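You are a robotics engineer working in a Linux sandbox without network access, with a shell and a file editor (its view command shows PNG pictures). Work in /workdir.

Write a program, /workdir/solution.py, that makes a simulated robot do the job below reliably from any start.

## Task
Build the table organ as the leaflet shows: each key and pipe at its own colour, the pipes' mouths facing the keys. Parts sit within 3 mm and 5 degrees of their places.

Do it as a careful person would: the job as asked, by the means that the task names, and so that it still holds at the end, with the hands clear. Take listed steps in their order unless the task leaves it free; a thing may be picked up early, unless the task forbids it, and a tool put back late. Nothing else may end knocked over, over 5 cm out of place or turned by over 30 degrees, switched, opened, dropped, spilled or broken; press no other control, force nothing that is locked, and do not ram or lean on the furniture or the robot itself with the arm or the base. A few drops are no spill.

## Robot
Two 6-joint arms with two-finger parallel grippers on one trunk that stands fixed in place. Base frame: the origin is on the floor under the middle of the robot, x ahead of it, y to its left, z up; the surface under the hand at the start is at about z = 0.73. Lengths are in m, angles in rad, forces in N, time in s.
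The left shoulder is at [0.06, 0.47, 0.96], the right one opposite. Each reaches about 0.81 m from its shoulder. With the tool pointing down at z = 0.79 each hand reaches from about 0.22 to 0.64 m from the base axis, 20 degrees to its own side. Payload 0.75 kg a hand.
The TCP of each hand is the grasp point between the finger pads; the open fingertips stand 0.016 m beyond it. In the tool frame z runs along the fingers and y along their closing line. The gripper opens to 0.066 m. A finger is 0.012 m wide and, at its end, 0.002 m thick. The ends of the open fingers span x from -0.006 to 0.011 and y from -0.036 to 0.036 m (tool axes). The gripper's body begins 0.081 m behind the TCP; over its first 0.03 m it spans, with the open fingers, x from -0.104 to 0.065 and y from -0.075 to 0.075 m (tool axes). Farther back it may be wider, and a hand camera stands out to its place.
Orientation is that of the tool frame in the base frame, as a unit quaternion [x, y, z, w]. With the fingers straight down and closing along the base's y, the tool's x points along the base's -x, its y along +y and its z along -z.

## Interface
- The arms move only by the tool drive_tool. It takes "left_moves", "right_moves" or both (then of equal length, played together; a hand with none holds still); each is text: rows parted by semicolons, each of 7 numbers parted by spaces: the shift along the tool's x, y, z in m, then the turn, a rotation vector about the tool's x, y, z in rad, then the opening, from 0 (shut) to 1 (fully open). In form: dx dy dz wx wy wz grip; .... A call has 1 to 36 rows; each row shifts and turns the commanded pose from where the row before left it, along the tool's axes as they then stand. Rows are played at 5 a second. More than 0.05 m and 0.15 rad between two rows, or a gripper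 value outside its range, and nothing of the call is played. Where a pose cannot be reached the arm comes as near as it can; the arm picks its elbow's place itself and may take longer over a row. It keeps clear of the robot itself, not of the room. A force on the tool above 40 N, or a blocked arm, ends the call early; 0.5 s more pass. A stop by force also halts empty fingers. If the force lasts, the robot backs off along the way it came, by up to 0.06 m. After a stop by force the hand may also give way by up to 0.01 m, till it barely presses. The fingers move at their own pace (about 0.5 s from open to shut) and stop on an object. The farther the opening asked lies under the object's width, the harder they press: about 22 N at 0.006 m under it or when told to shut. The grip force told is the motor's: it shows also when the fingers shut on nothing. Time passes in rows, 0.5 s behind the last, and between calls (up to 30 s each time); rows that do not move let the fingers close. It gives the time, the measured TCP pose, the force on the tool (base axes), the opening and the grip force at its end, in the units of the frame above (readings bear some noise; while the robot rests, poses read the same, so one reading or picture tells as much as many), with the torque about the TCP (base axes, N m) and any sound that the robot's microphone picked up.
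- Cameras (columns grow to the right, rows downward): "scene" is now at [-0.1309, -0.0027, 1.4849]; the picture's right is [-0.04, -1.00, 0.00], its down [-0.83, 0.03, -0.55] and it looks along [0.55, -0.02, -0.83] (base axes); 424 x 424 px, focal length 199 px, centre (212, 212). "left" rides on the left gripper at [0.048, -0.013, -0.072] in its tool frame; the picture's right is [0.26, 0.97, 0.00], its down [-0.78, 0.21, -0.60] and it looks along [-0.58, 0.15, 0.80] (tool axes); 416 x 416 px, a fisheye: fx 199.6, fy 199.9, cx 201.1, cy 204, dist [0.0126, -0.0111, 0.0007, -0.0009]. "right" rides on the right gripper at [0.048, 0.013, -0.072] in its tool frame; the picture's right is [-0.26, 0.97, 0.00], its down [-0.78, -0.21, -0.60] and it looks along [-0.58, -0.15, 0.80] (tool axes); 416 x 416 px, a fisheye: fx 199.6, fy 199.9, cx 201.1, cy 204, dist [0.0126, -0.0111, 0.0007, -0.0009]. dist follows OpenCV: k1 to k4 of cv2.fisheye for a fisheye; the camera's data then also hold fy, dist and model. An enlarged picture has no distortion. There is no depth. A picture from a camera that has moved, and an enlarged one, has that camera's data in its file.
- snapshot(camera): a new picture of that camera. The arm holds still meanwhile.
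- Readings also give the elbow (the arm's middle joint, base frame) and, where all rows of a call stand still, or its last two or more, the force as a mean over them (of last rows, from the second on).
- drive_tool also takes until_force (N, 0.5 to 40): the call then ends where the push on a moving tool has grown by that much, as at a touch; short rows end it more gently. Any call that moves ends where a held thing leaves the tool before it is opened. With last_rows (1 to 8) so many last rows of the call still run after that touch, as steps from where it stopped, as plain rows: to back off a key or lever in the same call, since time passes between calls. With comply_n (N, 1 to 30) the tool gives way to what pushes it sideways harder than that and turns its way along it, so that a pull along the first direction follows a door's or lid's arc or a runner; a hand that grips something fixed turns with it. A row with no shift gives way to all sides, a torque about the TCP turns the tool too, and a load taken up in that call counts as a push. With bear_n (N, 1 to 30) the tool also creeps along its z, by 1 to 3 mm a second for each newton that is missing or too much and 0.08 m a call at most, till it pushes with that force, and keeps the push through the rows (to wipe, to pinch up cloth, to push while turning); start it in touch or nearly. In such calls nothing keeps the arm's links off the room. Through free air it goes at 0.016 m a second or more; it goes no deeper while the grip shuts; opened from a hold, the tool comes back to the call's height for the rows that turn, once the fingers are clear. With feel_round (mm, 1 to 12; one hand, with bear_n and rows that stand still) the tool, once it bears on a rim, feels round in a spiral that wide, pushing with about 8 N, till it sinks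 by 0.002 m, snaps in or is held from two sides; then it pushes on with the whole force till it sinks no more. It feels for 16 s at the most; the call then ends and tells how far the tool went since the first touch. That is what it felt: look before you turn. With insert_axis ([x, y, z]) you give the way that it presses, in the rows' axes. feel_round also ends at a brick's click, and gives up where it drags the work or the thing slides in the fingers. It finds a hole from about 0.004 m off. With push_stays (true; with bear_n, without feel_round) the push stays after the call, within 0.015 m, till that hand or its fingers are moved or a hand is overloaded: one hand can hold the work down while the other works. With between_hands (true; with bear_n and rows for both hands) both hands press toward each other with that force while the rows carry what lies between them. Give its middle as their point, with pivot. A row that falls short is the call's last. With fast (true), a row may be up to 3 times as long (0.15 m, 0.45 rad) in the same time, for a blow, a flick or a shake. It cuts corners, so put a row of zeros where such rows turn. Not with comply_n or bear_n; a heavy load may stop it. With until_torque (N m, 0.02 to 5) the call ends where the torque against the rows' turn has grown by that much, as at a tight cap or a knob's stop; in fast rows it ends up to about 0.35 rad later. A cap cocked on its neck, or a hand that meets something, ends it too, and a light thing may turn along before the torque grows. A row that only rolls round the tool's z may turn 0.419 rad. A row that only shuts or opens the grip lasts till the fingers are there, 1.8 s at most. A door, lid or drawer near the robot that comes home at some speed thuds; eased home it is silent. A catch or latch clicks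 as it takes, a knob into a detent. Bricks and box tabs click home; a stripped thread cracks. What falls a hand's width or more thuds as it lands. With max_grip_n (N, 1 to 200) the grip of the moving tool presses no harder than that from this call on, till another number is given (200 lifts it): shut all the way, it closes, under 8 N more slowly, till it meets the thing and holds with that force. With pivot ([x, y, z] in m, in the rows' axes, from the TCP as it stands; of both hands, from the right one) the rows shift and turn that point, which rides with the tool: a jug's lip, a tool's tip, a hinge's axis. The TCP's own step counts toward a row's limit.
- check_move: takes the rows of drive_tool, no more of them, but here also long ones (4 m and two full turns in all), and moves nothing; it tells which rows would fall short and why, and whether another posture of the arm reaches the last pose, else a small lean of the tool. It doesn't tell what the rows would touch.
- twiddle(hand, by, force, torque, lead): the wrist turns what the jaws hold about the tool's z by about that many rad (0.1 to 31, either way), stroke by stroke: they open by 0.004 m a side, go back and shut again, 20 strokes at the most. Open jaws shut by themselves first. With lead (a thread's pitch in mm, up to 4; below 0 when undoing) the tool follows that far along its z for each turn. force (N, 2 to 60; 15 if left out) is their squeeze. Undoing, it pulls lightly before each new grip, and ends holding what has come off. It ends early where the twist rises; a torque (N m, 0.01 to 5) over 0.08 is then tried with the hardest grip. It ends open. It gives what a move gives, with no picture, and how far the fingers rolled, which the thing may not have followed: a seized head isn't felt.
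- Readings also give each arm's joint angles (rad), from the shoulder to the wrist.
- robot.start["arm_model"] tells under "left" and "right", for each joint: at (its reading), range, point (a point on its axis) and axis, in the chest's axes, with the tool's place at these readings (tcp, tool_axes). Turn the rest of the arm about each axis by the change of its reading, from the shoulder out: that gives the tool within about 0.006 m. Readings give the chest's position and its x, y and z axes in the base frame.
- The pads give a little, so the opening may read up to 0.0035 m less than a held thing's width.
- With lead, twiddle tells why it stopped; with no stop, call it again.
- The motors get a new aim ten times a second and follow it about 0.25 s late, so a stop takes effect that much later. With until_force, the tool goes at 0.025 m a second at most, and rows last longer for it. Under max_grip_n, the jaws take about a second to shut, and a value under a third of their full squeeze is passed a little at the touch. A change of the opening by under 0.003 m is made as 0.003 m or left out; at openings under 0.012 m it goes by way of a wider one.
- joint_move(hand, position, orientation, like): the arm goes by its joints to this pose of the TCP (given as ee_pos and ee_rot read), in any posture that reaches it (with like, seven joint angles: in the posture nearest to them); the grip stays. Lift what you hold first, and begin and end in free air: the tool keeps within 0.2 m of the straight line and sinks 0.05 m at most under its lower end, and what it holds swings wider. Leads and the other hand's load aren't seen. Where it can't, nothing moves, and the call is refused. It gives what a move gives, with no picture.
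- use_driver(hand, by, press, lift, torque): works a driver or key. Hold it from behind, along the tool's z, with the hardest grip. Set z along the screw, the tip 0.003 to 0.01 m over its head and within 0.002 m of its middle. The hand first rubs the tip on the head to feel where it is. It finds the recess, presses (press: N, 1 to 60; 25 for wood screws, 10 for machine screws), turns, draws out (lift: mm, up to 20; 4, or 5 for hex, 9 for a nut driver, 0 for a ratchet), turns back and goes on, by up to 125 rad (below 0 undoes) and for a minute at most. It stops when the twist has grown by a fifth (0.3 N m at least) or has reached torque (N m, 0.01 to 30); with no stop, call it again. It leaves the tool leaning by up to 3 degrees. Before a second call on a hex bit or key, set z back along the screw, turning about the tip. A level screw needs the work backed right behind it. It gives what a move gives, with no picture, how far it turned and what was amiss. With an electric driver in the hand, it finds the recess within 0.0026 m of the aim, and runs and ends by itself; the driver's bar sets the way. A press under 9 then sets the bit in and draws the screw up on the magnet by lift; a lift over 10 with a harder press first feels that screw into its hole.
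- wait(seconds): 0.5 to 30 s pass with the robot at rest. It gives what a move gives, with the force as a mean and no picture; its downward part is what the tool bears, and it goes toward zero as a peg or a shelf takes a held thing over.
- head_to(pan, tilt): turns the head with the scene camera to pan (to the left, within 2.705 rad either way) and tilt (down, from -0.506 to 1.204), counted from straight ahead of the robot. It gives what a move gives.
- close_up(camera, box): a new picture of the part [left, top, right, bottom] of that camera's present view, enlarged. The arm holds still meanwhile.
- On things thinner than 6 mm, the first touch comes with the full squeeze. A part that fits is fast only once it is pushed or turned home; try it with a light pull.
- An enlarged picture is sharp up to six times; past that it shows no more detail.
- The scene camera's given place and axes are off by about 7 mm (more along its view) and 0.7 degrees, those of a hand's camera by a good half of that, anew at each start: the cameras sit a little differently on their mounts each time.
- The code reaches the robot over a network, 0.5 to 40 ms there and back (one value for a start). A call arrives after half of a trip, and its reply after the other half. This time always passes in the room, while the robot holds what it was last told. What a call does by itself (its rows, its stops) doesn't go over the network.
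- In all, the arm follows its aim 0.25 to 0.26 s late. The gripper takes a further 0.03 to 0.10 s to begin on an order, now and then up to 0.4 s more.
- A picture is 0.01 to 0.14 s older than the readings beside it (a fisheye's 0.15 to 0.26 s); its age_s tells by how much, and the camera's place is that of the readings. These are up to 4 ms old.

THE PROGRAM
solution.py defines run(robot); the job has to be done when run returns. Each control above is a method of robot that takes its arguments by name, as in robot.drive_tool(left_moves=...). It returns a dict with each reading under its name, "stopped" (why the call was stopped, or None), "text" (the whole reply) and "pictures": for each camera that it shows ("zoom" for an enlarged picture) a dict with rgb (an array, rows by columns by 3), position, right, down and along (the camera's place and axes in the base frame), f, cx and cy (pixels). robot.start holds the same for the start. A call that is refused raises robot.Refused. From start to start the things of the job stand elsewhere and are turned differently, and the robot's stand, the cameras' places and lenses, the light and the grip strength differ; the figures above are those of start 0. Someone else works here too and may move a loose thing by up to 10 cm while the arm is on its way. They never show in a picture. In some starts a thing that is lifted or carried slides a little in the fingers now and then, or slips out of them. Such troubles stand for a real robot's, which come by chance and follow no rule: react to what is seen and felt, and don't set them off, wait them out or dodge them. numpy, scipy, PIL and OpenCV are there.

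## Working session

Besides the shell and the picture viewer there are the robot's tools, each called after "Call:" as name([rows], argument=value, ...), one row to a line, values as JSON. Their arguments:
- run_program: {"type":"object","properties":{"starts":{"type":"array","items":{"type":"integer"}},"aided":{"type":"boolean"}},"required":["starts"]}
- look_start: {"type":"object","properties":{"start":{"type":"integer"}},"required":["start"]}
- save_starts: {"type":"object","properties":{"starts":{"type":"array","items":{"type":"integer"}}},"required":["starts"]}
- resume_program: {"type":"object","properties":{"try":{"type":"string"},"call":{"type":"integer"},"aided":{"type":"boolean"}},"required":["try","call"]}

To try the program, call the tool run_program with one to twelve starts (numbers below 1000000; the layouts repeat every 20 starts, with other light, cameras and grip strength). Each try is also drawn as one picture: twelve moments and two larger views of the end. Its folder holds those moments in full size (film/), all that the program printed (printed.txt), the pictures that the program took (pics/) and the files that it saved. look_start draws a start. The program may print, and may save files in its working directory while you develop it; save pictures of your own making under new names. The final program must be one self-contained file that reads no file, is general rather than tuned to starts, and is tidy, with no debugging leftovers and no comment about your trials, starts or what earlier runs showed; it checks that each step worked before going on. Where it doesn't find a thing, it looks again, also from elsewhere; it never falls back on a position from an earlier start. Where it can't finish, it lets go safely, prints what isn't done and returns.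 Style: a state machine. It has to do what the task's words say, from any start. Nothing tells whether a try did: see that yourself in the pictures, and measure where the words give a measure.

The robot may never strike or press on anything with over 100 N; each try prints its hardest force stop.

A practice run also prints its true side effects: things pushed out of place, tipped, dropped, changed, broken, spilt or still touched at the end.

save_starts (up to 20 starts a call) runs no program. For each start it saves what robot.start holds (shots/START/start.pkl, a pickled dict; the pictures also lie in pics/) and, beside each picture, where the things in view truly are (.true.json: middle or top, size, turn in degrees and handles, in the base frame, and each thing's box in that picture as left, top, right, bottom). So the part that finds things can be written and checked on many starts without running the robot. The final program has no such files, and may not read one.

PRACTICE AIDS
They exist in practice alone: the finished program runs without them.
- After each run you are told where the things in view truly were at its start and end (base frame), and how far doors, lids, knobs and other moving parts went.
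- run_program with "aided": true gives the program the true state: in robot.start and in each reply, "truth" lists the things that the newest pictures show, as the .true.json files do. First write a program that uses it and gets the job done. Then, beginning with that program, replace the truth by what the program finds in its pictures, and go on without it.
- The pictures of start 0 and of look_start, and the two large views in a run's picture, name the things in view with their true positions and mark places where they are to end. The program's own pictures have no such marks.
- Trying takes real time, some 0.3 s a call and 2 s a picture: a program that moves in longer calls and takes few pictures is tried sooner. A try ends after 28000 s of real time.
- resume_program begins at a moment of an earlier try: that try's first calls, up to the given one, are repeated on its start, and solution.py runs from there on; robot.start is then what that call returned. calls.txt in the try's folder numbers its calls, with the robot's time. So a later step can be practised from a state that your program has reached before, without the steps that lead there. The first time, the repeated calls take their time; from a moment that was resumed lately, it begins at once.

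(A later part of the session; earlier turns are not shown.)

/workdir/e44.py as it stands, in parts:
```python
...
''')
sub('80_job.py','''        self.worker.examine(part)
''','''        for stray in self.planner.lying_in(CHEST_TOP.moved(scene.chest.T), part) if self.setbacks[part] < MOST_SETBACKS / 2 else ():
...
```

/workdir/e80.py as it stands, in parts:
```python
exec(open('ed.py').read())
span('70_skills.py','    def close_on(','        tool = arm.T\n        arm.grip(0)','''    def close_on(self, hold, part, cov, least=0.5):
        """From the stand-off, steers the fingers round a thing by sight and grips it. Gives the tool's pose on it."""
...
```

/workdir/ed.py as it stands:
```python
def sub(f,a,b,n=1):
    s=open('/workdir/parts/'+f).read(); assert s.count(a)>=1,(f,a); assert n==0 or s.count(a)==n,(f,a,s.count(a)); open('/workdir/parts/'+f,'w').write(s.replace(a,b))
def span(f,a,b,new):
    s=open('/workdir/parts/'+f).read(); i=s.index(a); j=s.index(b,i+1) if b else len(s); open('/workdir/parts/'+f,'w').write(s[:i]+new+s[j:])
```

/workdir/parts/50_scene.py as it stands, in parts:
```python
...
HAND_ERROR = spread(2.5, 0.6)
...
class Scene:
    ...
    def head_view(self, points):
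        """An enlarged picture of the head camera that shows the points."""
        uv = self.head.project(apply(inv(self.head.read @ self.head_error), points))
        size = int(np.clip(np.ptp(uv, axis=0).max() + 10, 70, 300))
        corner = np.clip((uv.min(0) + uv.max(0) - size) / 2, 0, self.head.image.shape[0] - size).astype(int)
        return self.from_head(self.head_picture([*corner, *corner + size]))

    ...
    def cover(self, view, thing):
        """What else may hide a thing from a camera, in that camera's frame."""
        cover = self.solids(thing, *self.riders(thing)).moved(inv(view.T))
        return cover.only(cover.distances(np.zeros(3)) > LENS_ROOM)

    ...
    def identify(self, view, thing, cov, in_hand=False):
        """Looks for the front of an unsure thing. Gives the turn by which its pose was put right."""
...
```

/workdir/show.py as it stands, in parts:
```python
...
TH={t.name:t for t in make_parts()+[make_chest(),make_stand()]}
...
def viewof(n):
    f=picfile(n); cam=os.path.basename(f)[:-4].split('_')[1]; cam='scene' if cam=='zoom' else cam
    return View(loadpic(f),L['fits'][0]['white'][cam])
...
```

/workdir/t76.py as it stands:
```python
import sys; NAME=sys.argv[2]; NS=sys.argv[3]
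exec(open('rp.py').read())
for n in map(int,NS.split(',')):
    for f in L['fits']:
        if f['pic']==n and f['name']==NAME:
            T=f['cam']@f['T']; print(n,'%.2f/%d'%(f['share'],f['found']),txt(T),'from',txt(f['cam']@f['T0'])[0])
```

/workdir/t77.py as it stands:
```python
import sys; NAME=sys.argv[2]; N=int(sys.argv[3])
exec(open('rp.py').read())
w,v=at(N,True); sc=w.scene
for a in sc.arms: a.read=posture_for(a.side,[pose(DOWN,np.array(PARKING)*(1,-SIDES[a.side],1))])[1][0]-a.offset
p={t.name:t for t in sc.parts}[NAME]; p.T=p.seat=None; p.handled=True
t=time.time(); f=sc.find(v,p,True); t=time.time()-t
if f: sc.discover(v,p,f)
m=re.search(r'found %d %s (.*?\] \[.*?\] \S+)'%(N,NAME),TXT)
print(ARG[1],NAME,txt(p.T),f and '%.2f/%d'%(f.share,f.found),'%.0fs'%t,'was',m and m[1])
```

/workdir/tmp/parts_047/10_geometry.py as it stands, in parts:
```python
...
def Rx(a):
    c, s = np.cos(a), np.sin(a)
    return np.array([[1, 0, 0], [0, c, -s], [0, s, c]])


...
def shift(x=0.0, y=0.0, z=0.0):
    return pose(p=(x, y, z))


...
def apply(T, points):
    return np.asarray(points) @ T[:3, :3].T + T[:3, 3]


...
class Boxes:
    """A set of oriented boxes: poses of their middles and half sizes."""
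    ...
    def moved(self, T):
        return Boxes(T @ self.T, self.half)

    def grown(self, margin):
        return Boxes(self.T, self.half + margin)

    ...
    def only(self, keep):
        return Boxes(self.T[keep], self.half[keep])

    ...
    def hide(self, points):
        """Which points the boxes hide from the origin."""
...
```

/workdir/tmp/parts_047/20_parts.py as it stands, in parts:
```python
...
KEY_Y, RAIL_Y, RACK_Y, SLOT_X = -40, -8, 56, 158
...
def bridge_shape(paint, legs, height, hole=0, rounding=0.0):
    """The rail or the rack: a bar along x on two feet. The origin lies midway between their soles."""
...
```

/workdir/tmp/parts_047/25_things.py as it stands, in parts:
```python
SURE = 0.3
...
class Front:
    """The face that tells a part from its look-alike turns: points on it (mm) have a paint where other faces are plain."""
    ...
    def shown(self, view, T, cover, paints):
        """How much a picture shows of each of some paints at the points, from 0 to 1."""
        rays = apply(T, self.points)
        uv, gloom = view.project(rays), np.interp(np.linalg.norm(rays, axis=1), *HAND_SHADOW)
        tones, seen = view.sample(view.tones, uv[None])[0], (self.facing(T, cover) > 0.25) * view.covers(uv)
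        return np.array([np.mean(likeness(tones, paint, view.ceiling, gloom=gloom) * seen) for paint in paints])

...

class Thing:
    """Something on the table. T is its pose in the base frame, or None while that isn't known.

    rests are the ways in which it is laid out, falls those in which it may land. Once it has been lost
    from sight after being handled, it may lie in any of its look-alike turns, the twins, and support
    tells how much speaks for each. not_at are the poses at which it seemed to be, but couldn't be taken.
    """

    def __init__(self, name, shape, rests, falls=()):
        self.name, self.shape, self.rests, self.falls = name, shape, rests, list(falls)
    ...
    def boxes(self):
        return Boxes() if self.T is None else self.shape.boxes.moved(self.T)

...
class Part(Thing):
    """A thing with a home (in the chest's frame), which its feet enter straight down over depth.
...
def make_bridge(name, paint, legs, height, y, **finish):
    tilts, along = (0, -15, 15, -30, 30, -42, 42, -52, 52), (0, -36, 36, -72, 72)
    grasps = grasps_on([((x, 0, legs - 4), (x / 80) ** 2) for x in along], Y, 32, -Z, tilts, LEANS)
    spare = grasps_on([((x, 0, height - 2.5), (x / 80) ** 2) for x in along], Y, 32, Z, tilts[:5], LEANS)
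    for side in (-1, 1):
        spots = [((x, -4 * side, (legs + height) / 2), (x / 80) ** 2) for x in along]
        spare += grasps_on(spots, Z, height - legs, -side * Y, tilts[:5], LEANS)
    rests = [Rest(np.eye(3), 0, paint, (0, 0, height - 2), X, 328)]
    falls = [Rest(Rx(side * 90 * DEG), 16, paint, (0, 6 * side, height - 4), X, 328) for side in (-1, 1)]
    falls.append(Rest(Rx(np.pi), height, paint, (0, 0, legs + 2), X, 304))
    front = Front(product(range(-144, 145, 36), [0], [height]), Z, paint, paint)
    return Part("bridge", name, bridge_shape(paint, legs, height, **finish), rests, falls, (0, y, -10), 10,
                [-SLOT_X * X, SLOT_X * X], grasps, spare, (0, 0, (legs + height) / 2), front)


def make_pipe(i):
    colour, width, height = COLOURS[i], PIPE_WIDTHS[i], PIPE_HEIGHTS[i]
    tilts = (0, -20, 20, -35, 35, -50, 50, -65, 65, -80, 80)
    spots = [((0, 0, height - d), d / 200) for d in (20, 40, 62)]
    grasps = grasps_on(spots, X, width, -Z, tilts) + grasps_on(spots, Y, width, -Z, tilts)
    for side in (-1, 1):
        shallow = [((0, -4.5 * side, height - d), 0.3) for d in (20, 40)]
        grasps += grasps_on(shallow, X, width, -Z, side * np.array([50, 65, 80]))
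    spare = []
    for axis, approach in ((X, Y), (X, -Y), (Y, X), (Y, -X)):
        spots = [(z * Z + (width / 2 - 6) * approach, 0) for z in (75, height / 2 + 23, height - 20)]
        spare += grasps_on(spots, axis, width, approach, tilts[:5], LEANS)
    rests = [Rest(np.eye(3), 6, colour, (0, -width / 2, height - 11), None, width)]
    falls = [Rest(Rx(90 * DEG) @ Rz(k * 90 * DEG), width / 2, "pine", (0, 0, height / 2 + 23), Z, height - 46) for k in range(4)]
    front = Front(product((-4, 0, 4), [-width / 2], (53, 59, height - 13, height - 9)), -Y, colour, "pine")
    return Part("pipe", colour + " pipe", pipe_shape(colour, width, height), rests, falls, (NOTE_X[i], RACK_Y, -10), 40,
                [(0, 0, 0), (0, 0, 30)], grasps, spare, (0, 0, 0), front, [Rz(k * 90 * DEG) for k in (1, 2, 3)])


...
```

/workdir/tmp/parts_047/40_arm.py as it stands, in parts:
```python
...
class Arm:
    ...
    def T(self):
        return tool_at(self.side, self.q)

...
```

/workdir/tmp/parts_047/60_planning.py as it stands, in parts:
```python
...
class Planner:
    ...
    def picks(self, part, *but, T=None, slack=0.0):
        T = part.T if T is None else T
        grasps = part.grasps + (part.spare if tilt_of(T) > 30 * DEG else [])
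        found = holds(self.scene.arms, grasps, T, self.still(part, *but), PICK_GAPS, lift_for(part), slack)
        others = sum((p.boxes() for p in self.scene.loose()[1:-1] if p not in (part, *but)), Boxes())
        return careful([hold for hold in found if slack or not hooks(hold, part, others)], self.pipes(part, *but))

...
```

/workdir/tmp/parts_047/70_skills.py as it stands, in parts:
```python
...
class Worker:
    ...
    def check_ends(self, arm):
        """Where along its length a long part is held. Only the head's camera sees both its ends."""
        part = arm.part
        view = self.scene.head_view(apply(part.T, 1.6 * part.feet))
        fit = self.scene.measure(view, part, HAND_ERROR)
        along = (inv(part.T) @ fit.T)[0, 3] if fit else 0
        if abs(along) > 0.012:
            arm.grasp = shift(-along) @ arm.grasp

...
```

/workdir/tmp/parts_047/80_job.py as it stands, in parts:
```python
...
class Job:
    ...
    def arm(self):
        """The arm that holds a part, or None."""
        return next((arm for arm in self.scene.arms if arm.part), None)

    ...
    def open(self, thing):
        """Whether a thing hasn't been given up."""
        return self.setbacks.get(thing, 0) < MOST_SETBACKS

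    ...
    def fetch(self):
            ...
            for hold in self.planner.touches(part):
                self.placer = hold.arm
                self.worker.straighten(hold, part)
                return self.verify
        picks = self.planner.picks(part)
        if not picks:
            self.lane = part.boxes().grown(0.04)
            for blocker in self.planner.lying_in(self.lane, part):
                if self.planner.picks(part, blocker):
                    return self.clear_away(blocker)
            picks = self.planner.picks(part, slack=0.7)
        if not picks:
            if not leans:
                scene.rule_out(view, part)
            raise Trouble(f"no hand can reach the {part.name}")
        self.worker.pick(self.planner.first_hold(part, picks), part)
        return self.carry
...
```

```bash
cd /workdir && ./v2.sh 48 294 | grep -n -B3 -A75 "key rail:" | head -130 | cut -d- -f2- | cut -c1-130; sed -n 1,200p parts/10_geometry.py | grep -n -A12 "def clearance\|def distances"
```

```text
 REFUSED 734 
 closed [753] w18.7
 next [761] L[0 11 5] z[0 -0.4 -0.9] x g9 c0.62
1] x g16 c0.56
 REFUSED 808 
 TEXT 808 t: 788.7 left_ee_pos: [0.2362, 0.0205, 0.7711] left_ee_rot: [0.718, 0.685, 0.103, -0.064] left_contact_force: [-0.2, -1.
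 miss [809] [1.8 2.2 -3.9] along 4.3
 REFUSED 811 
 REFUSED 815 
 TEXT 815 t: 793.1 left_ee_pos: [0.2374, 0.0201, 0.7715] left_ee_rot: [0.718, 0.686, 0.102, -0.064] left_contact_force: [0.7, -3.2
 miss [816] [0.8 2.4 -4.1] along 4.6
 closed [818] w31.2
 STOPPED 819 drive_tool stopped in row 8 (left hand): the held thing left the tool
Setback: the left arm was stopped: stopped in row 8 (left hand): the held thing left the tool
 nofit 828 key rail 0.33 54
 nofit 828 key rail 0.42 66
 nofit 828 key rail 0.47 66
 nofit 828 key rail 0.45 68
 nofit 828 key rail 0.45 55
 SLID 828 41mm 0.43/52 -> 0.50/58
 found 828 key rail [179 21 746] [-82 -90 0] 0.94 [0]
survey [828] missing [] chest [493.02 13.71] 158.0
0.2] x g16 c1.03
 nofit 838 key rail 0.42 80
 found 839 key rail [198 42 804] [-81 2 160] 1.00 [0]
Setback: the key rail isn't where it was.
survey [849] missing [] chest [493.03 13.71] 158.0
72 -1 32] z[0.5 -0.9 0] x g16 c0.81
 nofit 859 key rail 0.46 62
 nofit 859 key rail 0.40 58
 nofit 859 key rail 0.32 42
 found 859 key rail [107 16 746] [-76 -90 0] 0.91 [0]
Setback: the key rail isn't where it was.
survey [869] missing [] chest [493.02 13.71] 158.0
 nofit 872 key rail 0.41 65
 nofit 872 key rail 0.33 54
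 nofit 872 key rail 0.47 56
 nofit 872 key rail 0.48 77
 nofit 872 key rail 0.42 76
 nofit 872 key rail 0.46 56
 nofit 872 key rail 0.41 50
 found 872 key rail [179 21 746] [-82 -90 0] 0.94 [0]
Setback: no hand can reach the key rail.
survey [875] missing [] chest [493.03 13.71] 158.0
0.2] x g16 c1.04
 closed [893] w10.8
 set down [904] [324.58 -265.81 804.99]
survey [912] missing [] chest [493.02 13.71] 158.0
135:[915 906s] key rail: R[0 3 32] z[0.3 1 0] x g16 c0.02
 closed [930] w9.1
 next [934] R[1 3 31] z[0.3 1 0] x g14 c0.22 | L[36 0 24] z[-0.3 0 -1] x g14 c0.00
 miss [949] [-0.2 0.3 4.4] along -3.1
 closed [958] w31.2
 next [966] L[35 0 24] z[-0.3 0 -1] x g9 c1.78
 REFUSED 969 
 nofit 1019 key rail 0.46 76
 nofit 1019 key rail 0.58 93
 onchest 1019 key rail None 0.46/76 0.58/93 BAD
 near 1026 key rail facing 0.74
 nofit 1026 key rail 0.52 76
 onchest 1026 key rail [0 -1.6 -5.2 0 -0.3 0] 0.52/76 0.84/120 BAD
Setback: the key rail doesn't sit right.
survey [1034] missing [] chest [493.04 13.71] 158.0
 nofit 1037 key rail 0.49 74
 nofit 1040 key rail 0.31 54
 nofit 1040 key rail 0.30 52
 nofit 1040 key rail 0.32 56
 nofit 1040 key rail 0.33 58
 nofit 1040 key rail 0.34 57
 nofit 1040 key rail 0.44 69
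 nofit 1040 key rail 0.37 61
 nofit 1040 key rail 0.31 36
 SLID 1040 61mm 0.48/65 -> 0.59/67
 nofit 1040 key rail 0.46 54
survey [1040] missing ['key rail'] chest [493.04 13.71] 158.0
 nofit 1044 key rail 0.43 34
 nofit 1044 key rail 0.46 25
 found 1044 key rail [187 -421 730] [90 0 0] 0.72 [0]
looked [1044] missing []
 nofit 1047 key rail 0.41 50
 nofit 1047 key rail 0.41 50
 nofit 1047 key rail 0.39 45
 nofit 1047 key rail 0.39 51
 nofit 1047 key rail 0.41 47
 nofit 1047 key rail 0.39 51
 nofit 1047 key rail 0.42 47
 SLID 1047 17mm 0.41/44 -> 0.48/51
 nofit 1047 key rail 0.41 44
 nofit 1047 key rail 0.43 55
 nofit 1047 key rail 0.43 56
 nofit 1047 key rail 0.34 36
 SLID 1047 123mm 0.43/67 -> 0.51/70
 nofit 1047 key rail 0.43 74
 nofit 1047 key rail 0.39 44
 nofit 1047 key rail 0.39 43
 nofit 1047 key rail 0.42 70
 SLID 1047 122mm 0.43/66 -> 0.49/67
 nofit 1047 key rail 0.43 66
 nofit 1047 key rail 0.43 52
Setback: no hand can reach the key rail.
 nofit 1053 key rail 0.31 58
 nofit 1053 key rail 0.30 53
 nofit 1053 key rail 0.31 54
 nofit 1053 key rail 0.50 77
 nofit 1053 key rail 0.40 63
 nofit 1053 key rail 0.44 69
 nofit 1053 key rail 0.39 67
 nofit 1053 key rail 0.42 72
 SLID 1053 59mm 0.51/67 -> 0.62/69
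 nofit 1053 key rail 0.50 77
 nofit 1053 key rail 0.44 68
survey [1053] missing ['key rail'] chest [493.04 13.71] 158.0
 nofit 1057 key rail 0.46 28
 nofit 1057 key rail 0.46 36
 nofit 1057 key rail 0.49 25
 found 1057 key rail [187 -416 730] [90 0 0] 0.77 [0]
looked [1057] missing []
 nofit 1060 key rail 0.39 48
 nofit 1060 key rail 0.41 51
 nofit 1060 key rail 0.40 46
 nofit 1060 key rail 0.39 51
 nofit 1060 key rail 0.41 47
 nofit 1060 key rail 0.38 50
 nofit 1060 key rail 0.40 45
-
 nofit 1140 key rail 0.44 50
 found 1140 key rail [171 -100 757] [90 56 0] 0.91 [0]
looked [1140] missing []
0.9] x- g11 c1.41
 nofit 1150 key rail 0.46 81
139:    def distances(self, point):
140-        return np.linalg.norm(np.maximum(np.abs(self.local(point[None])[:, 0]) - self.half, 0), axis=1)
141-
142:    def clearance(self, points, limit=0.05):
143-        """The least distance from the points to the boxes (negative inside), up to limit."""
144-        lo, hi = points.min(0), points.max(0)
145-        reach = np.einsum("nij,nj->ni", np.abs(self.T[:, :3, :3]), self.half) + limit
146-        close = self.only(((self.T[:, :3, 3] + reach > lo) & (self.T[:, :3, 3] - reach < hi)).all(1))
147-        if not len(close.T):
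148-            return limit
149-        d = np.abs(close.local(points)) - close.half[:, None]
150-        deepest = d.max(2).min()
151-        if deepest <= 0 or deepest > limit:
152-            return min(deepest, limit)
153-        return min(limit, np.sqrt((np.maximum(d, 0) ** 2).sum(2).min()))
154-
```

```bash
cd /workdir && grep -E "snapshot|close_up" runs/048_start294/calls.txt | awk '$1>=815 && $1<=1030 {printf "%s%s ", $1, ($NF=="close_up"?"z":"")}'; echo; python t76.py 48.294 "key rail" 828,849,875,893,896,897,898,912,915,930,933,934,966,970,1013,1019,1026 2>&1 | cut -c1-150 | head -50
```

```text
817 826z 827z 828z 829z 830z 831z 838 839 847z 848z 849z 850z 851z 852z 858 859 867z 868z 869z 870z 871z 872z 873z 874z 875z 876z 877z 878z 886 889 892 896z 897 910z 911z 912z 913z 914z 915z 923 926 929 933z 934 939 946 950 954 957 962 974z 975 979z 980 984z 985 989z 990 994z 995 999z 1000 1004z 1005 1008z 1009 1013 1019z 1026 
<sys>:0: UserWarning: Gimbal lock detected. Setting third angle to zero since it is not possible to uniquely determine all angles.
828 0.29/54 ([625.0, -381.0, 729.0], [76.0, 0.0, -0.0]) from [631.0, -383.0, 730.0]
828 0.94/62 ([179.0, 21.0, 746.0], [-100.0, -89.0, -18.0]) from [181.0, 21.0, 746.0]
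828 0.94/63 ([179.0, 21.0, 746.0], [81.0, 89.0, 18.0]) from [181.0, 21.0, 746.0]
828 0.94/61 ([178.0, 21.0, 746.0], [-100.0, -89.0, -18.0]) from [177.0, 21.0, 746.0]
828 0.94/61 ([178.0, 21.0, 746.0], [79.0, 89.0, 19.0]) from [177.0, 21.0, 746.0]
828 0.86/63 ([217.0, 19.0, 784.0], [-71.0, -23.0, -167.0]) from [209.0, 12.0, 777.0]
828 0.81/52 ([207.0, 18.0, 774.0], [103.0, -1.0, 171.0]) from [209.0, 12.0, 777.0]
828 0.33/54 ([598.0, -386.0, 756.0], [1.0, -80.0, 94.0]) from [602.0, -378.0, 756.0]
828 0.42/66 ([589.0, -384.0, 757.0], [106.0, 50.0, -19.0]) from [602.0, -378.0, 756.0]
828 0.69/59 ([203.0, 12.0, 816.0], [-65.0, -21.0, -161.0]) from [194.0, 17.0, 807.0]
828 0.72/72 ([203.0, 14.0, 819.0], [99.0, 27.0, 179.0]) from [194.0, 17.0, 807.0]
828 0.82/61 ([181.0, 27.0, 834.0], [-75.0, -5.0, -170.0]) from [180.0, 23.0, 835.0]
828 0.85/63 ([184.0, 34.0, 837.0], [103.0, 15.0, 173.0]) from [180.0, 23.0, 835.0]
828 0.50/59 ([401.0, -768.0, 820.0], [-143.0, 70.0, -91.0]) from [391.0, -775.0, 814.0]
828 0.50/62 ([401.0, -767.0, 818.0], [37.0, -70.0, 91.0]) from [391.0, -775.0, 814.0]
828 0.47/66 ([406.0, 706.0, 823.0], [45.0, 44.0, 8.0]) from [404.0, 703.0, 818.0]
828 0.45/68 ([409.0, 703.0, 828.0], [-135.0, -44.0, -11.0]) from [404.0, 703.0, 818.0]
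828 0.45/55 ([385.0, -745.0, 840.0], [-143.0, 70.0, -90.0]) from [375.0, -752.0, 834.0]
828 0.43/52 ([384.0, -744.0, 840.0], [37.0, -70.0, 91.0]) from [375.0, -752.0, 834.0]
849 0.94/59 ([190.0, 35.0, 803.0], [-90.0, 2.0, 160.0]) from [198.0, 42.0, 804.0]
875 0.94/61 ([179.0, 20.0, 746.0], [-85.0, -90.0, -3.0]) from [179.0, 21.0, 746.0]
896 0.63/86 ([183.0, 21.0, 791.0], [78.0, -90.0, 160.0]) from [181.0, 20.0, 792.0]
897 0.90/171 ([183.0, 20.0, 798.0], [107.0, -84.0, -172.0]) from [182.0, 20.0, 795.0]
912 0.81/161 ([290.0, -230.0, 746.0], [-80.0, -90.0, 12.0]) from [285.0, -235.0, 746.0]
915 0.81/161 ([290.0, -231.0, 746.0], [-98.0, -90.0, -7.0]) from [290.0, -231.0, 746.0]
933 0.77/130 ([288.0, -230.0, 793.0], [-44.0, -90.0, 47.0]) from [288.0, -228.0, 792.0]
934 0.77/92 ([288.0, -228.0, 792.0], [29.0, -89.0, 120.0]) from [287.0, -228.0, 792.0]
934 0.82/94 ([285.0, -227.0, 782.0], [167.0, -89.0, -102.0]) from [287.0, -228.0, 792.0]
1013 0.86/186 ([497.0, 23.0, 786.0], [158.0, 0.0, -0.0]) from [497.0, 22.0, 786.0]
1013 0.92/199 ([497.0, 22.0, 785.0], [158.0, -0.0, -1.0]) from [497.0, 22.0, 786.0]
1019 0.46/76 ([496.0, 21.0, 786.0], [158.0, 0.0, -0.0]) from [496.0, 21.0, 786.0]
1019 0.58/93 ([495.0, 24.0, 779.0], [158.0, 0.0, -2.0]) from [496.0, 21.0, 786.0]
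1026 0.52/76 ([497.0, 22.0, 786.0], [158.0, -0.0, 0.0]) from [497.0, 22.0, 786.0]
1026 0.84/120 ([497.0, 23.0, 781.0], [158.0, -0.0, -0.0]) from [497.0, 22.0, 786.0]
```

```bash
cd /workdir && python show.py 48.294 911,933,974,1019,1026,962 3
```

```text
(no output)
```

View /workdir/tmp/show.png

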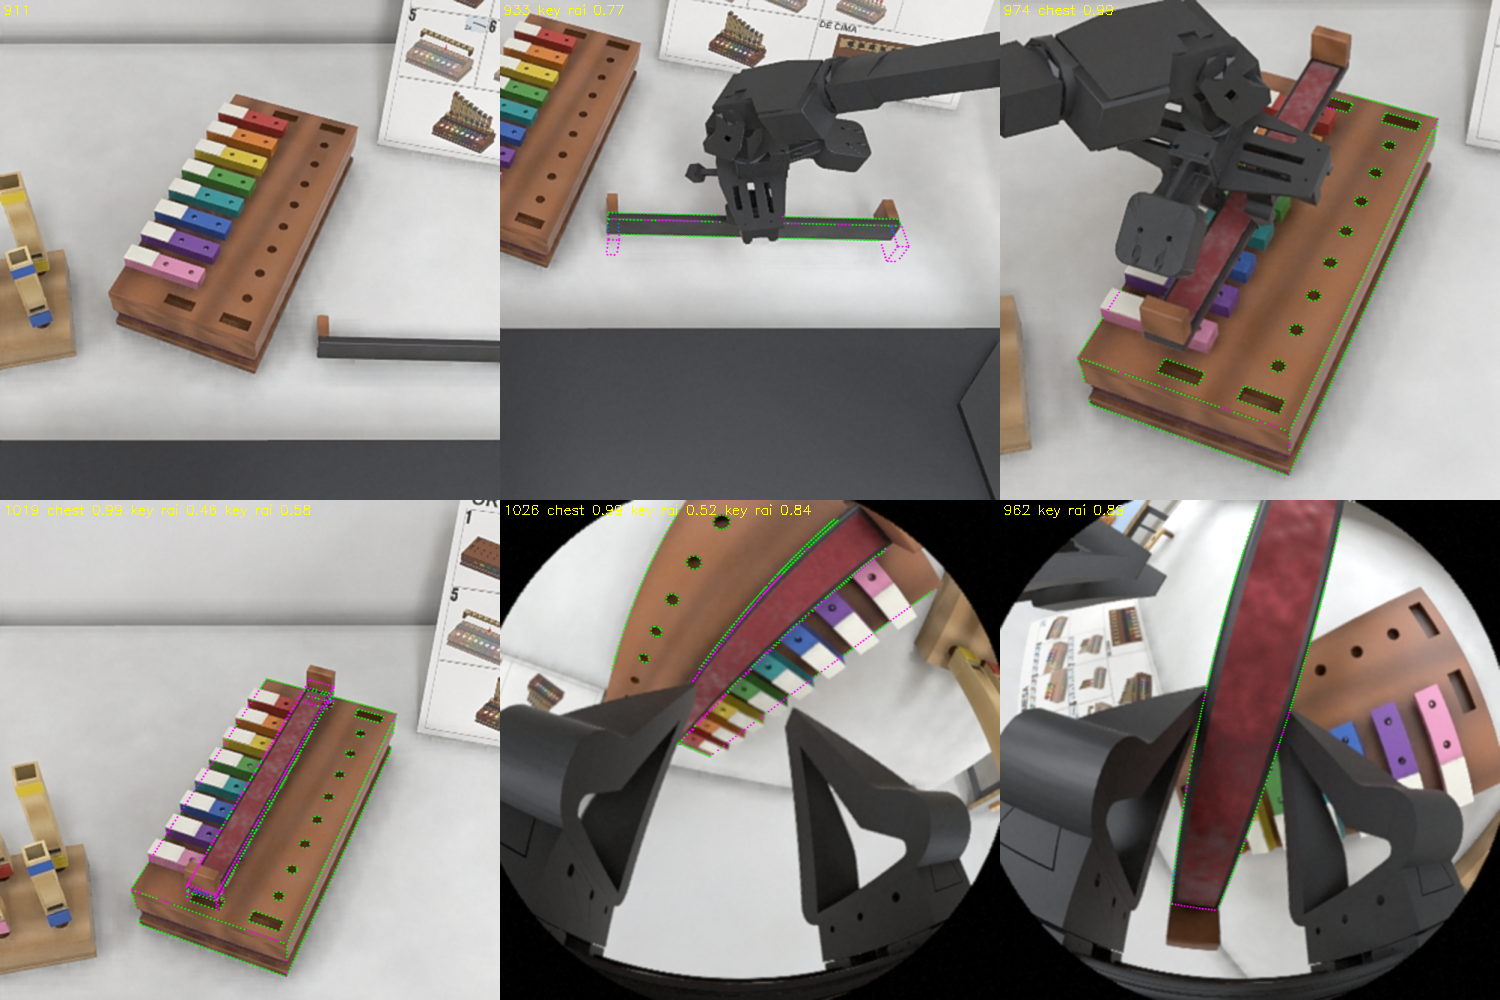

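```bash
cd /workdir && python show.py 48.294 827,886,896 3; grep -n -A16 "^def bridge_shape" parts/20_parts.py; sed -n 139,171p parts/30_vision.py; grep -n "PAINT\b\|COLOURS =" parts/*.py | head
```

```text
159:def bridge_shape(paint, legs, height, hole=0, rounding=0.0):
160-    """The rail or the rack: a bar along x on two feet. The origin lies midway between their soles."""
161-    s = Shape()
162-    s.block(np.array([-164, -16, legs]) + rounding, np.array([164, 16, height]) - rounding, paint)
163-    for x in (-SLOT_X, SLOT_X):
164-        s.block((x - 6, -16, 0.5), (x + 6, 16, legs), "teak", omit=("+z",))
165-    for x in NOTE_X if hole else ():
166-        s.ring((x, 0, height), hole, paint, paint, through=True)
167-    return s.done()
168-
169-
170-def pipe_shape(colour, width, height):
171-    """The origin is the tip of the foot; the mouth faces -y."""
172-    s, w = Shape(), width / 2
173-    s.block((-w, -w, 46), (w, w, height), "pine")
174-    s.block((-w + 0.3, -w - 3, 47), (w - 0.3, -w, 65), colour, omit=("+y",))
175-    s.patch((0, 0, height), (w - 3) * X, (w - 3) * Y, "bore", "pine")
class Outline:
    """The edge points of a shape that a camera sees when the shape is at T in its frame.

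    The points of one edge err alike, so those of a long edge weigh less.
    """

    def __init__(self, view, shape, T, cover, spacing=3.0):
        eye = inv(T)[:3, 3] - shape.points
        eye /= np.linalg.norm(eye, axis=1, keepdims=True)
        facing = np.einsum("nsk,nk->ns", shape.normals, eye)
        c = apply(T, shape.points)
        uv = view.project(c)
        along = view.project(c + 1e-4 * shape.tangents @ T[:3, :3].T) - uv
        pixels = np.linalg.norm(along, axis=1) / 1e-4 * EDGE_STEP
        every = np.maximum(1, np.round(spacing / np.maximum(pixels, 1e-3)))
        keep = (facing.max(1) > 0.15) & view.covers(uv) & (shape.ranks % every == 0) & (c[:, 2] > 0.01)
        keep = np.flatnonzero(keep & ~(shape.smooth & (facing.min(1) > 0.08)))
        outside = shape.points[keep] + 0.4 * MM * (shape.normals[keep].sum(1) + eye[keep])
        keep = keep[~(shape.boxes.moved(T) + cover).hide(apply(T, outside))]
        main = (facing[keep, 1] > facing[keep, 0]).astype(int)
        self.index = keep
        edge = np.cumsum(shape.ranks == 0)[keep]
        self.weight = 1 / (1 + np.bincount(edge)[edge] * spacing / EDGE_RUN) / EDGE_NOISE ** 2
        self.points, self.uv = shape.points[keep], uv[keep]
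        self.gloom, self.ceiling = np.interp(np.linalg.norm(c[keep], axis=1), *HAND_SHADOW), view.ceiling
        self.inner = shape.paints[keep, main]
        self.outer = np.where(facing[keep, 1 - main] > 0.08, shape.paints[keep, 1 - main], -1)
        self.grazing = np.abs(facing[keep, 1 - main] - 0.07) < 0.06
        normal = along[keep, ::-1] * [1, -1]
        normal /= np.linalg.norm(normal, axis=1, keepdims=True) + 1e-12
        into = view.project(c[keep] + 1e-4 * shape.inward[keep, main] @ T[:3, :3].T) - self.uv
        self.normal = normal * -np.sign((normal * into).sum(1))[:, None]

parts/20_parts.py:27:PAINT = {name: i for i, name in enumerate(PAINTS)}
parts/20_parts.py:28:BLACK = PAINT["black"]
parts/20_parts.py:29:COLOURS = list(PAINTS)[:8]
parts/20_parts.py:95:        self.paints = np.array([[PAINT[f[2]] for f in r[3]] for r in self.rows])
parts/25_things.py:48:        self.points, self.normal, self.paint, self.plain = np.array(list(points)) * MM, normal, PAINT[paint], PAINT[plain]
parts/30_vision.py:41:    scores = np.array([likeness(tone(colours), p, ceiling, palest=0.85) for p in range(PAINT["hole"])])
parts/30_vision.py:42:    scores[:PAINT["ivory"], (colours > ceiling).all(-1)] = 0
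parts/30_vision.py:111:        mask = cv2.morphologyEx(self.clear_of(ignore, self.labels == PAINT[paint]), cv2.MORPH_OPEN, np.ones((3, 3)))
parts/30_vision.py:121:        return c[2] > 0 and (self.labels[max(v - r, 0):max(v + r, 0), max(u - r, 0):max(u + r, 0)] == PAINT[paint]).sum() >= 10
```

View /workdir/tmp/show.png

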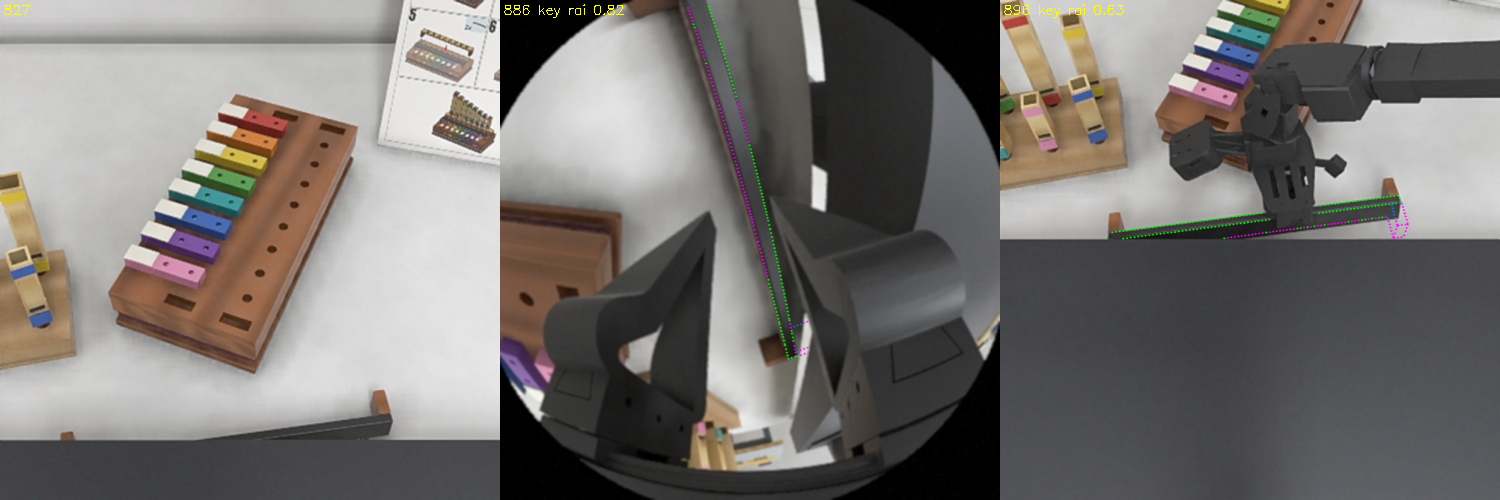

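```bash
cd /workdir && cp -r parts tmp/parts_048 && cat > e84.py <<'E'
exec(open('ed.py').read())
sub('25_things.py','''class Thing:
    """Something on the table.''','''class Legs(Front):
    """What tells a bridge from its bar turned upside down: teak shows at points on the legs, but not beside them."""

    def __init__(self, bar):
        super().__init__(product((-SLOT_X, SLOT_X), (-11, 11), (5, 13)), -Z, "teak", "teak")
        self.bar = bar

    def facing(self, T, cover):
        rays = apply(T, self.points)
        return np.linalg.norm(np.cross(rays, T[:3, 2]), axis=1) / np.linalg.norm(rays, axis=1) * ~(cover + self.bar.moved(T)).hide(rays)

    def support(self, view, T, cover):
        on, *beside = (self.shown(view, T @ shift(x), cover, [self.paint])[0] for x in (0, -0.025, 0.025))
        return 2 * (on - max(beside)) if on - max(beside) > SURE / 4 else 0.0


class Thing:
    """Something on the table.''')
span('25_things.py','    front = Front(product(range(-144','def make_pipe','''    shape = bridge_shape(paint, legs, height, **finish)
    return Part("bridge", name, shape, rests, falls, (0, y, -10), 10, [-SLOT_X * X, SLOT_X * X], grasps, spare,
                (0, 0, (legs + height) / 2), Legs(shape.boxes.only(slice(1))), [Rx(np.pi)])


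''')
sub('70_skills.py','''        """Where along its length a long part is held. Only the head's camera sees both its ends."""
        part = arm.part
        view = self.scene.head_view(apply(part.T, 1.6 * part.feet))
''','''        """Which way up, and where along its length, a long part is held. Only the head's camera sees both its ends."""
        part = arm.part
        view = self.scene.head_view(apply(part.T, 1.6 * part.feet))
        self.scene.identify(view, part, HAND_ERROR)
''')
sub('80_job.py','if self.planner.picks(part, blocker):','if self.planner.picks(part, blocker) and self.planner.picks(blocker):')
E
python e84.py && ./build.sh dev/debug.py dev/todo.py && grep -n "def hide" -A16 parts/10_geometry.py && grep -n "identify\|front\." dev/debug.py mock.py | head; grep -lE "found [0-9]+ (key rail|pipe rack)" runs/04[3-8]*/full.txt runs/03[5-9]*/full.txt runs/04[0-2]*/full.txt | while read f; do grep -HE "found [0-9]+ (key rail|pipe rack)" $f | head -3 | cut -c1-110; done
```

```text
155:    def hide(self, points):
156-        """Which points the boxes hide from the origin."""
157-        if not len(self.T):
158-            return np.zeros(len(points), bool)
159-        eye = self.local(np.zeros((1, 3)))
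160-        ray = self.local(points) - eye
161-        ray[np.abs(ray) < 1e-9] = 1e-9
162-        a, b = (-self.half[:, None] - eye) / ray, (self.half[:, None] - eye) / ray
163-        enter, leave = np.minimum(a, b).max(2), np.maximum(a, b).min(2)
164-        return ((enter < leave) & (enter < 1) & (leave > 0)).any(0)
165-
166-    def surface(self, step):
167-        """Points on the boxes' faces."""
168-        out = []
169-        for T, half in zip(self.T, self.half):
170-            ticks = [np.linspace(-1, 1, int(np.ceil(2 * h / step)) + 1) for h in half]
171-            grid = np.stack(np.meshgrid(*ticks), -1).reshape(-1, 3)
dev/debug.py:88:_wrap(Scene,'identify',lambda r,sc,v,t,*a,**k:np.allclose(r,np.eye(4)) or print('  TWIN',DBG['pic'],t.name,(to_twist(r)[3:]/DEG).round(0),t.support))
dev/debug.py:90:_wrap(Worker,'near_view',lambda v,w,p:print('  near',DBG['pic'],p.name,'facing %.2f'%p.front.facing(inv(v.T)@p.T,Boxes()).mean()))
runs/044_start1129/full.txt:  found 371 pipe rack [422. -40. 794.] [174.  -0.   0.] 0.99 [0.]
runs/045_start245/full.txt:  found 3216 pipe rack [561. -82. 790.] [-95. -17.  -1.] 0.89 [0.]
runs/045_start249/full.txt:  found 105 key rail [ 315. -189.  730.] [-95.   0.   0.] 1.00 [0.]
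runs/045_start254/full.txt:  found 363 pipe rack [ 486. -692.  730.] [1. 0. 0.] 0.90 [0.]
runs/045_start254/full.txt:  found 661 pipe rack [ 486. -692.  730.] [1. 0. 0.] 0.90 [0.]
runs/045_start258/full.txt:  found 804 key rail [ 159. -273.  767.] [ 91.   0. 180.] 1.00 [0.]
runs/045_start258/full.txt:  found 869 key rail [ 159. -297.  767.] [  91.    0. -180.] 1.00 [0.]
runs/045_start258/full.txt:  found 932 key rail [ 202. -234.  757.] [-89. -12.  -3.] 0.72 [0.]
runs/048_start293/full.txt:  found 590 pipe rack [ 228. -299.  730.] [-32.   0.   0.] 0.93 [0.]
runs/048_start294/full.txt:  found 828 key rail [179.  21. 746.] [-82. -90.   0.] 0.94 [0.]
runs/048_start294/full.txt:  found 839 key rail [198.  42. 804.] [-81.   2. 160.] 1.00 [0.]
runs/048_start294/full.txt:  found 859 key rail [107.  16. 746.] [-76. -90.   0.] 0.91 [0.]
runs/048_start298/full.txt:  found 471 pipe rack [ 517. -654.  730.] [1. 0. 0.] 0.96 [0.]
runs/035_start214/full.txt:  found 849 pipe rack [ 439. -694.  746.] [-3. 90.  0.] 0.99 [0.]
runs/035_start229/full.txt:  found 114 key rail [ 494. -334.  730.] [0. 0. 0.] 0.99 [0.]grep: runs/04[0-2]*/full.txt: No such file or directory
```

```bash
cd /workdir && cat > t79.py <<'E'
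exec(open('show.py').read().rsplit("if __name__",1)[0])
out=[];seen=set()
for f in L['fits']:
    if f['name'] in('key rail','pipe rack') and f['ok'] and f['share']>0.6 and (f['pic'],f['name']) not in seen:
        seen.add((f['pic'],f['name'])); v=viewof(f['pic']); p=TH[f['name']]; c=Boxes(*f['cover'])
        a,b=[p.front.support(v,f['T']@t,c) for t in p.twins]
        out.append((f['pic'],p.name[:3],'H' if v.from_afar else 'h',round(a,2),round(b,2)))
for k in 'Hh':
    o=[x for x in out if x[2]==k]; print(sys.argv[1],k,len(o),'sure',sum(x[3]>=SURE and x[3]>x[4] for x in o),'wrong',[(x[0],x[1],float(x[3]),float(x[4])) for x in o if x[4]>0.1 and x[4]>=x[3]*0.8][:14])
E
sed -i '1i import sys' t79.py; for s in 292 294 298 300; do python t79.py 48.$s & [ $s = 294 ] && wait; done; wait; python t77.py 48.294 "key rail" 828 2>&1 | tail -1;  python t77.py 35.214 "pipe rack" 849 2>&1 | tail -1; python t77.py 45.258 "key rail" 932 2>&1 | tail -1
```

```text
48.292 H 33 sure 2 wrong [(668, 'key', 0.0, 0.65), (669, 'key', 0.0, 0.62), (731, 'key', 0.0, 0.54)]
48.292 h 20 sure 0 wrong []
48.294 H 90 sure 42 wrong [(896, 'key', 0.0, 1.48), (912, 'key', 0.0, 0.67), (915, 'key', 0.0, 0.67), (933, 'key', 0.0, 1.25), (1047, 'key', 0.17, 0.21)]
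48.294 h 61 sure 0 wrong [(96, 'pip', 0.0, 0.24), (1013, 'key', 0.0, 0.31)]
48.298 H 35 sure 11 wrong []
48.298 h 28 sure 0 wrong []
48.300 H 89 sure 2 wrong [(643, 'key', 0.0, 0.88), (644, 'key', 0.0, 0.87), (724, 'key', 0.0, 0.87), (724, 'pip', 0.0, 0.9)]
48.300 h 24 sure 0 wrong [(656, 'pip', 0.0, 0.25)]
48.294 key rail ([242.0, 30.0, 746.0], [-82.0, 90.0, 0.0]) 0.94/61 7s was [179.  21. 746.] [-82. -90.   0.] 0.94
35.214 pipe rack ([439.0, -694.0, 746.0], [-3.0, 90.0, 0.0]) 0.99/193 14s was [ 439. -694.  746.] [-3. 90.  0.] 0.99
ValueError: 930 is not in list
```

```bash
cd /workdir && cat > e85.py <<'E'
exec(open('ed.py').read())
sub('25_things.py','''        rays = apply(T, self.points)
        return np.linalg.norm(np.cross(rays, T[:3, 2]), axis=1) / np.linalg.norm(rays, axis=1) * ~(cover + self.bar.moved(T)).hide(rays)
''','''        """Legs show best from the side. Before another thing they tell nothing, as that may be of teak too."""
        rays = apply(T, self.points)
        clear = ~self.bar.moved(T).hide(rays) & ~cover.grown(0.004).hide(10 * rays)
        return np.linalg.norm(np.cross(rays, T[:3, 2]), axis=1) / np.linalg.norm(rays, axis=1) * clear
''')
E
python e85.py && ./build.sh dev/debug.py dev/todo.py; for s in 292 294 298 300 293 295; do python t79.py 48.$s & [ $s = 294 -o $s = 300 ] && wait; done; wait; python t77.py 48.294 "key rail" 828 2>&1 | tail -1
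```

```text
48.292 H 33 sure 2 wrong []
48.292 h 20 sure 0 wrong []
48.294 H 90 sure 42 wrong [(896, 'key', 0.0, 1.48), (912, 'key', 0.0, 0.67), (915, 'key', 0.0, 0.67), (933, 'key', 0.0, 1.25), (1047, 'key', 0.17, 0.21)]
48.294 h 61 sure 0 wrong [(1013, 'key', 0.0, 0.42)]
48.298 H 35 sure 11 wrong []
48.298 h 28 sure 0 wrong []
48.300 H 89 sure 2 wrong []
48.300 h 24 sure 0 wrong []
48.293 H 33 sure 5 wrong []
48.293 h 27 sure 0 wrong []
48.295 H 40 sure 3 wrong []
48.295 h 23 sure 0 wrong []
48.294 key rail ([242.0, 30.0, 746.0], [-82.0, 90.0, 0.0]) 0.94/61 7s was [179.  21. 746.] [-82. -90.   0.] 0.94
```

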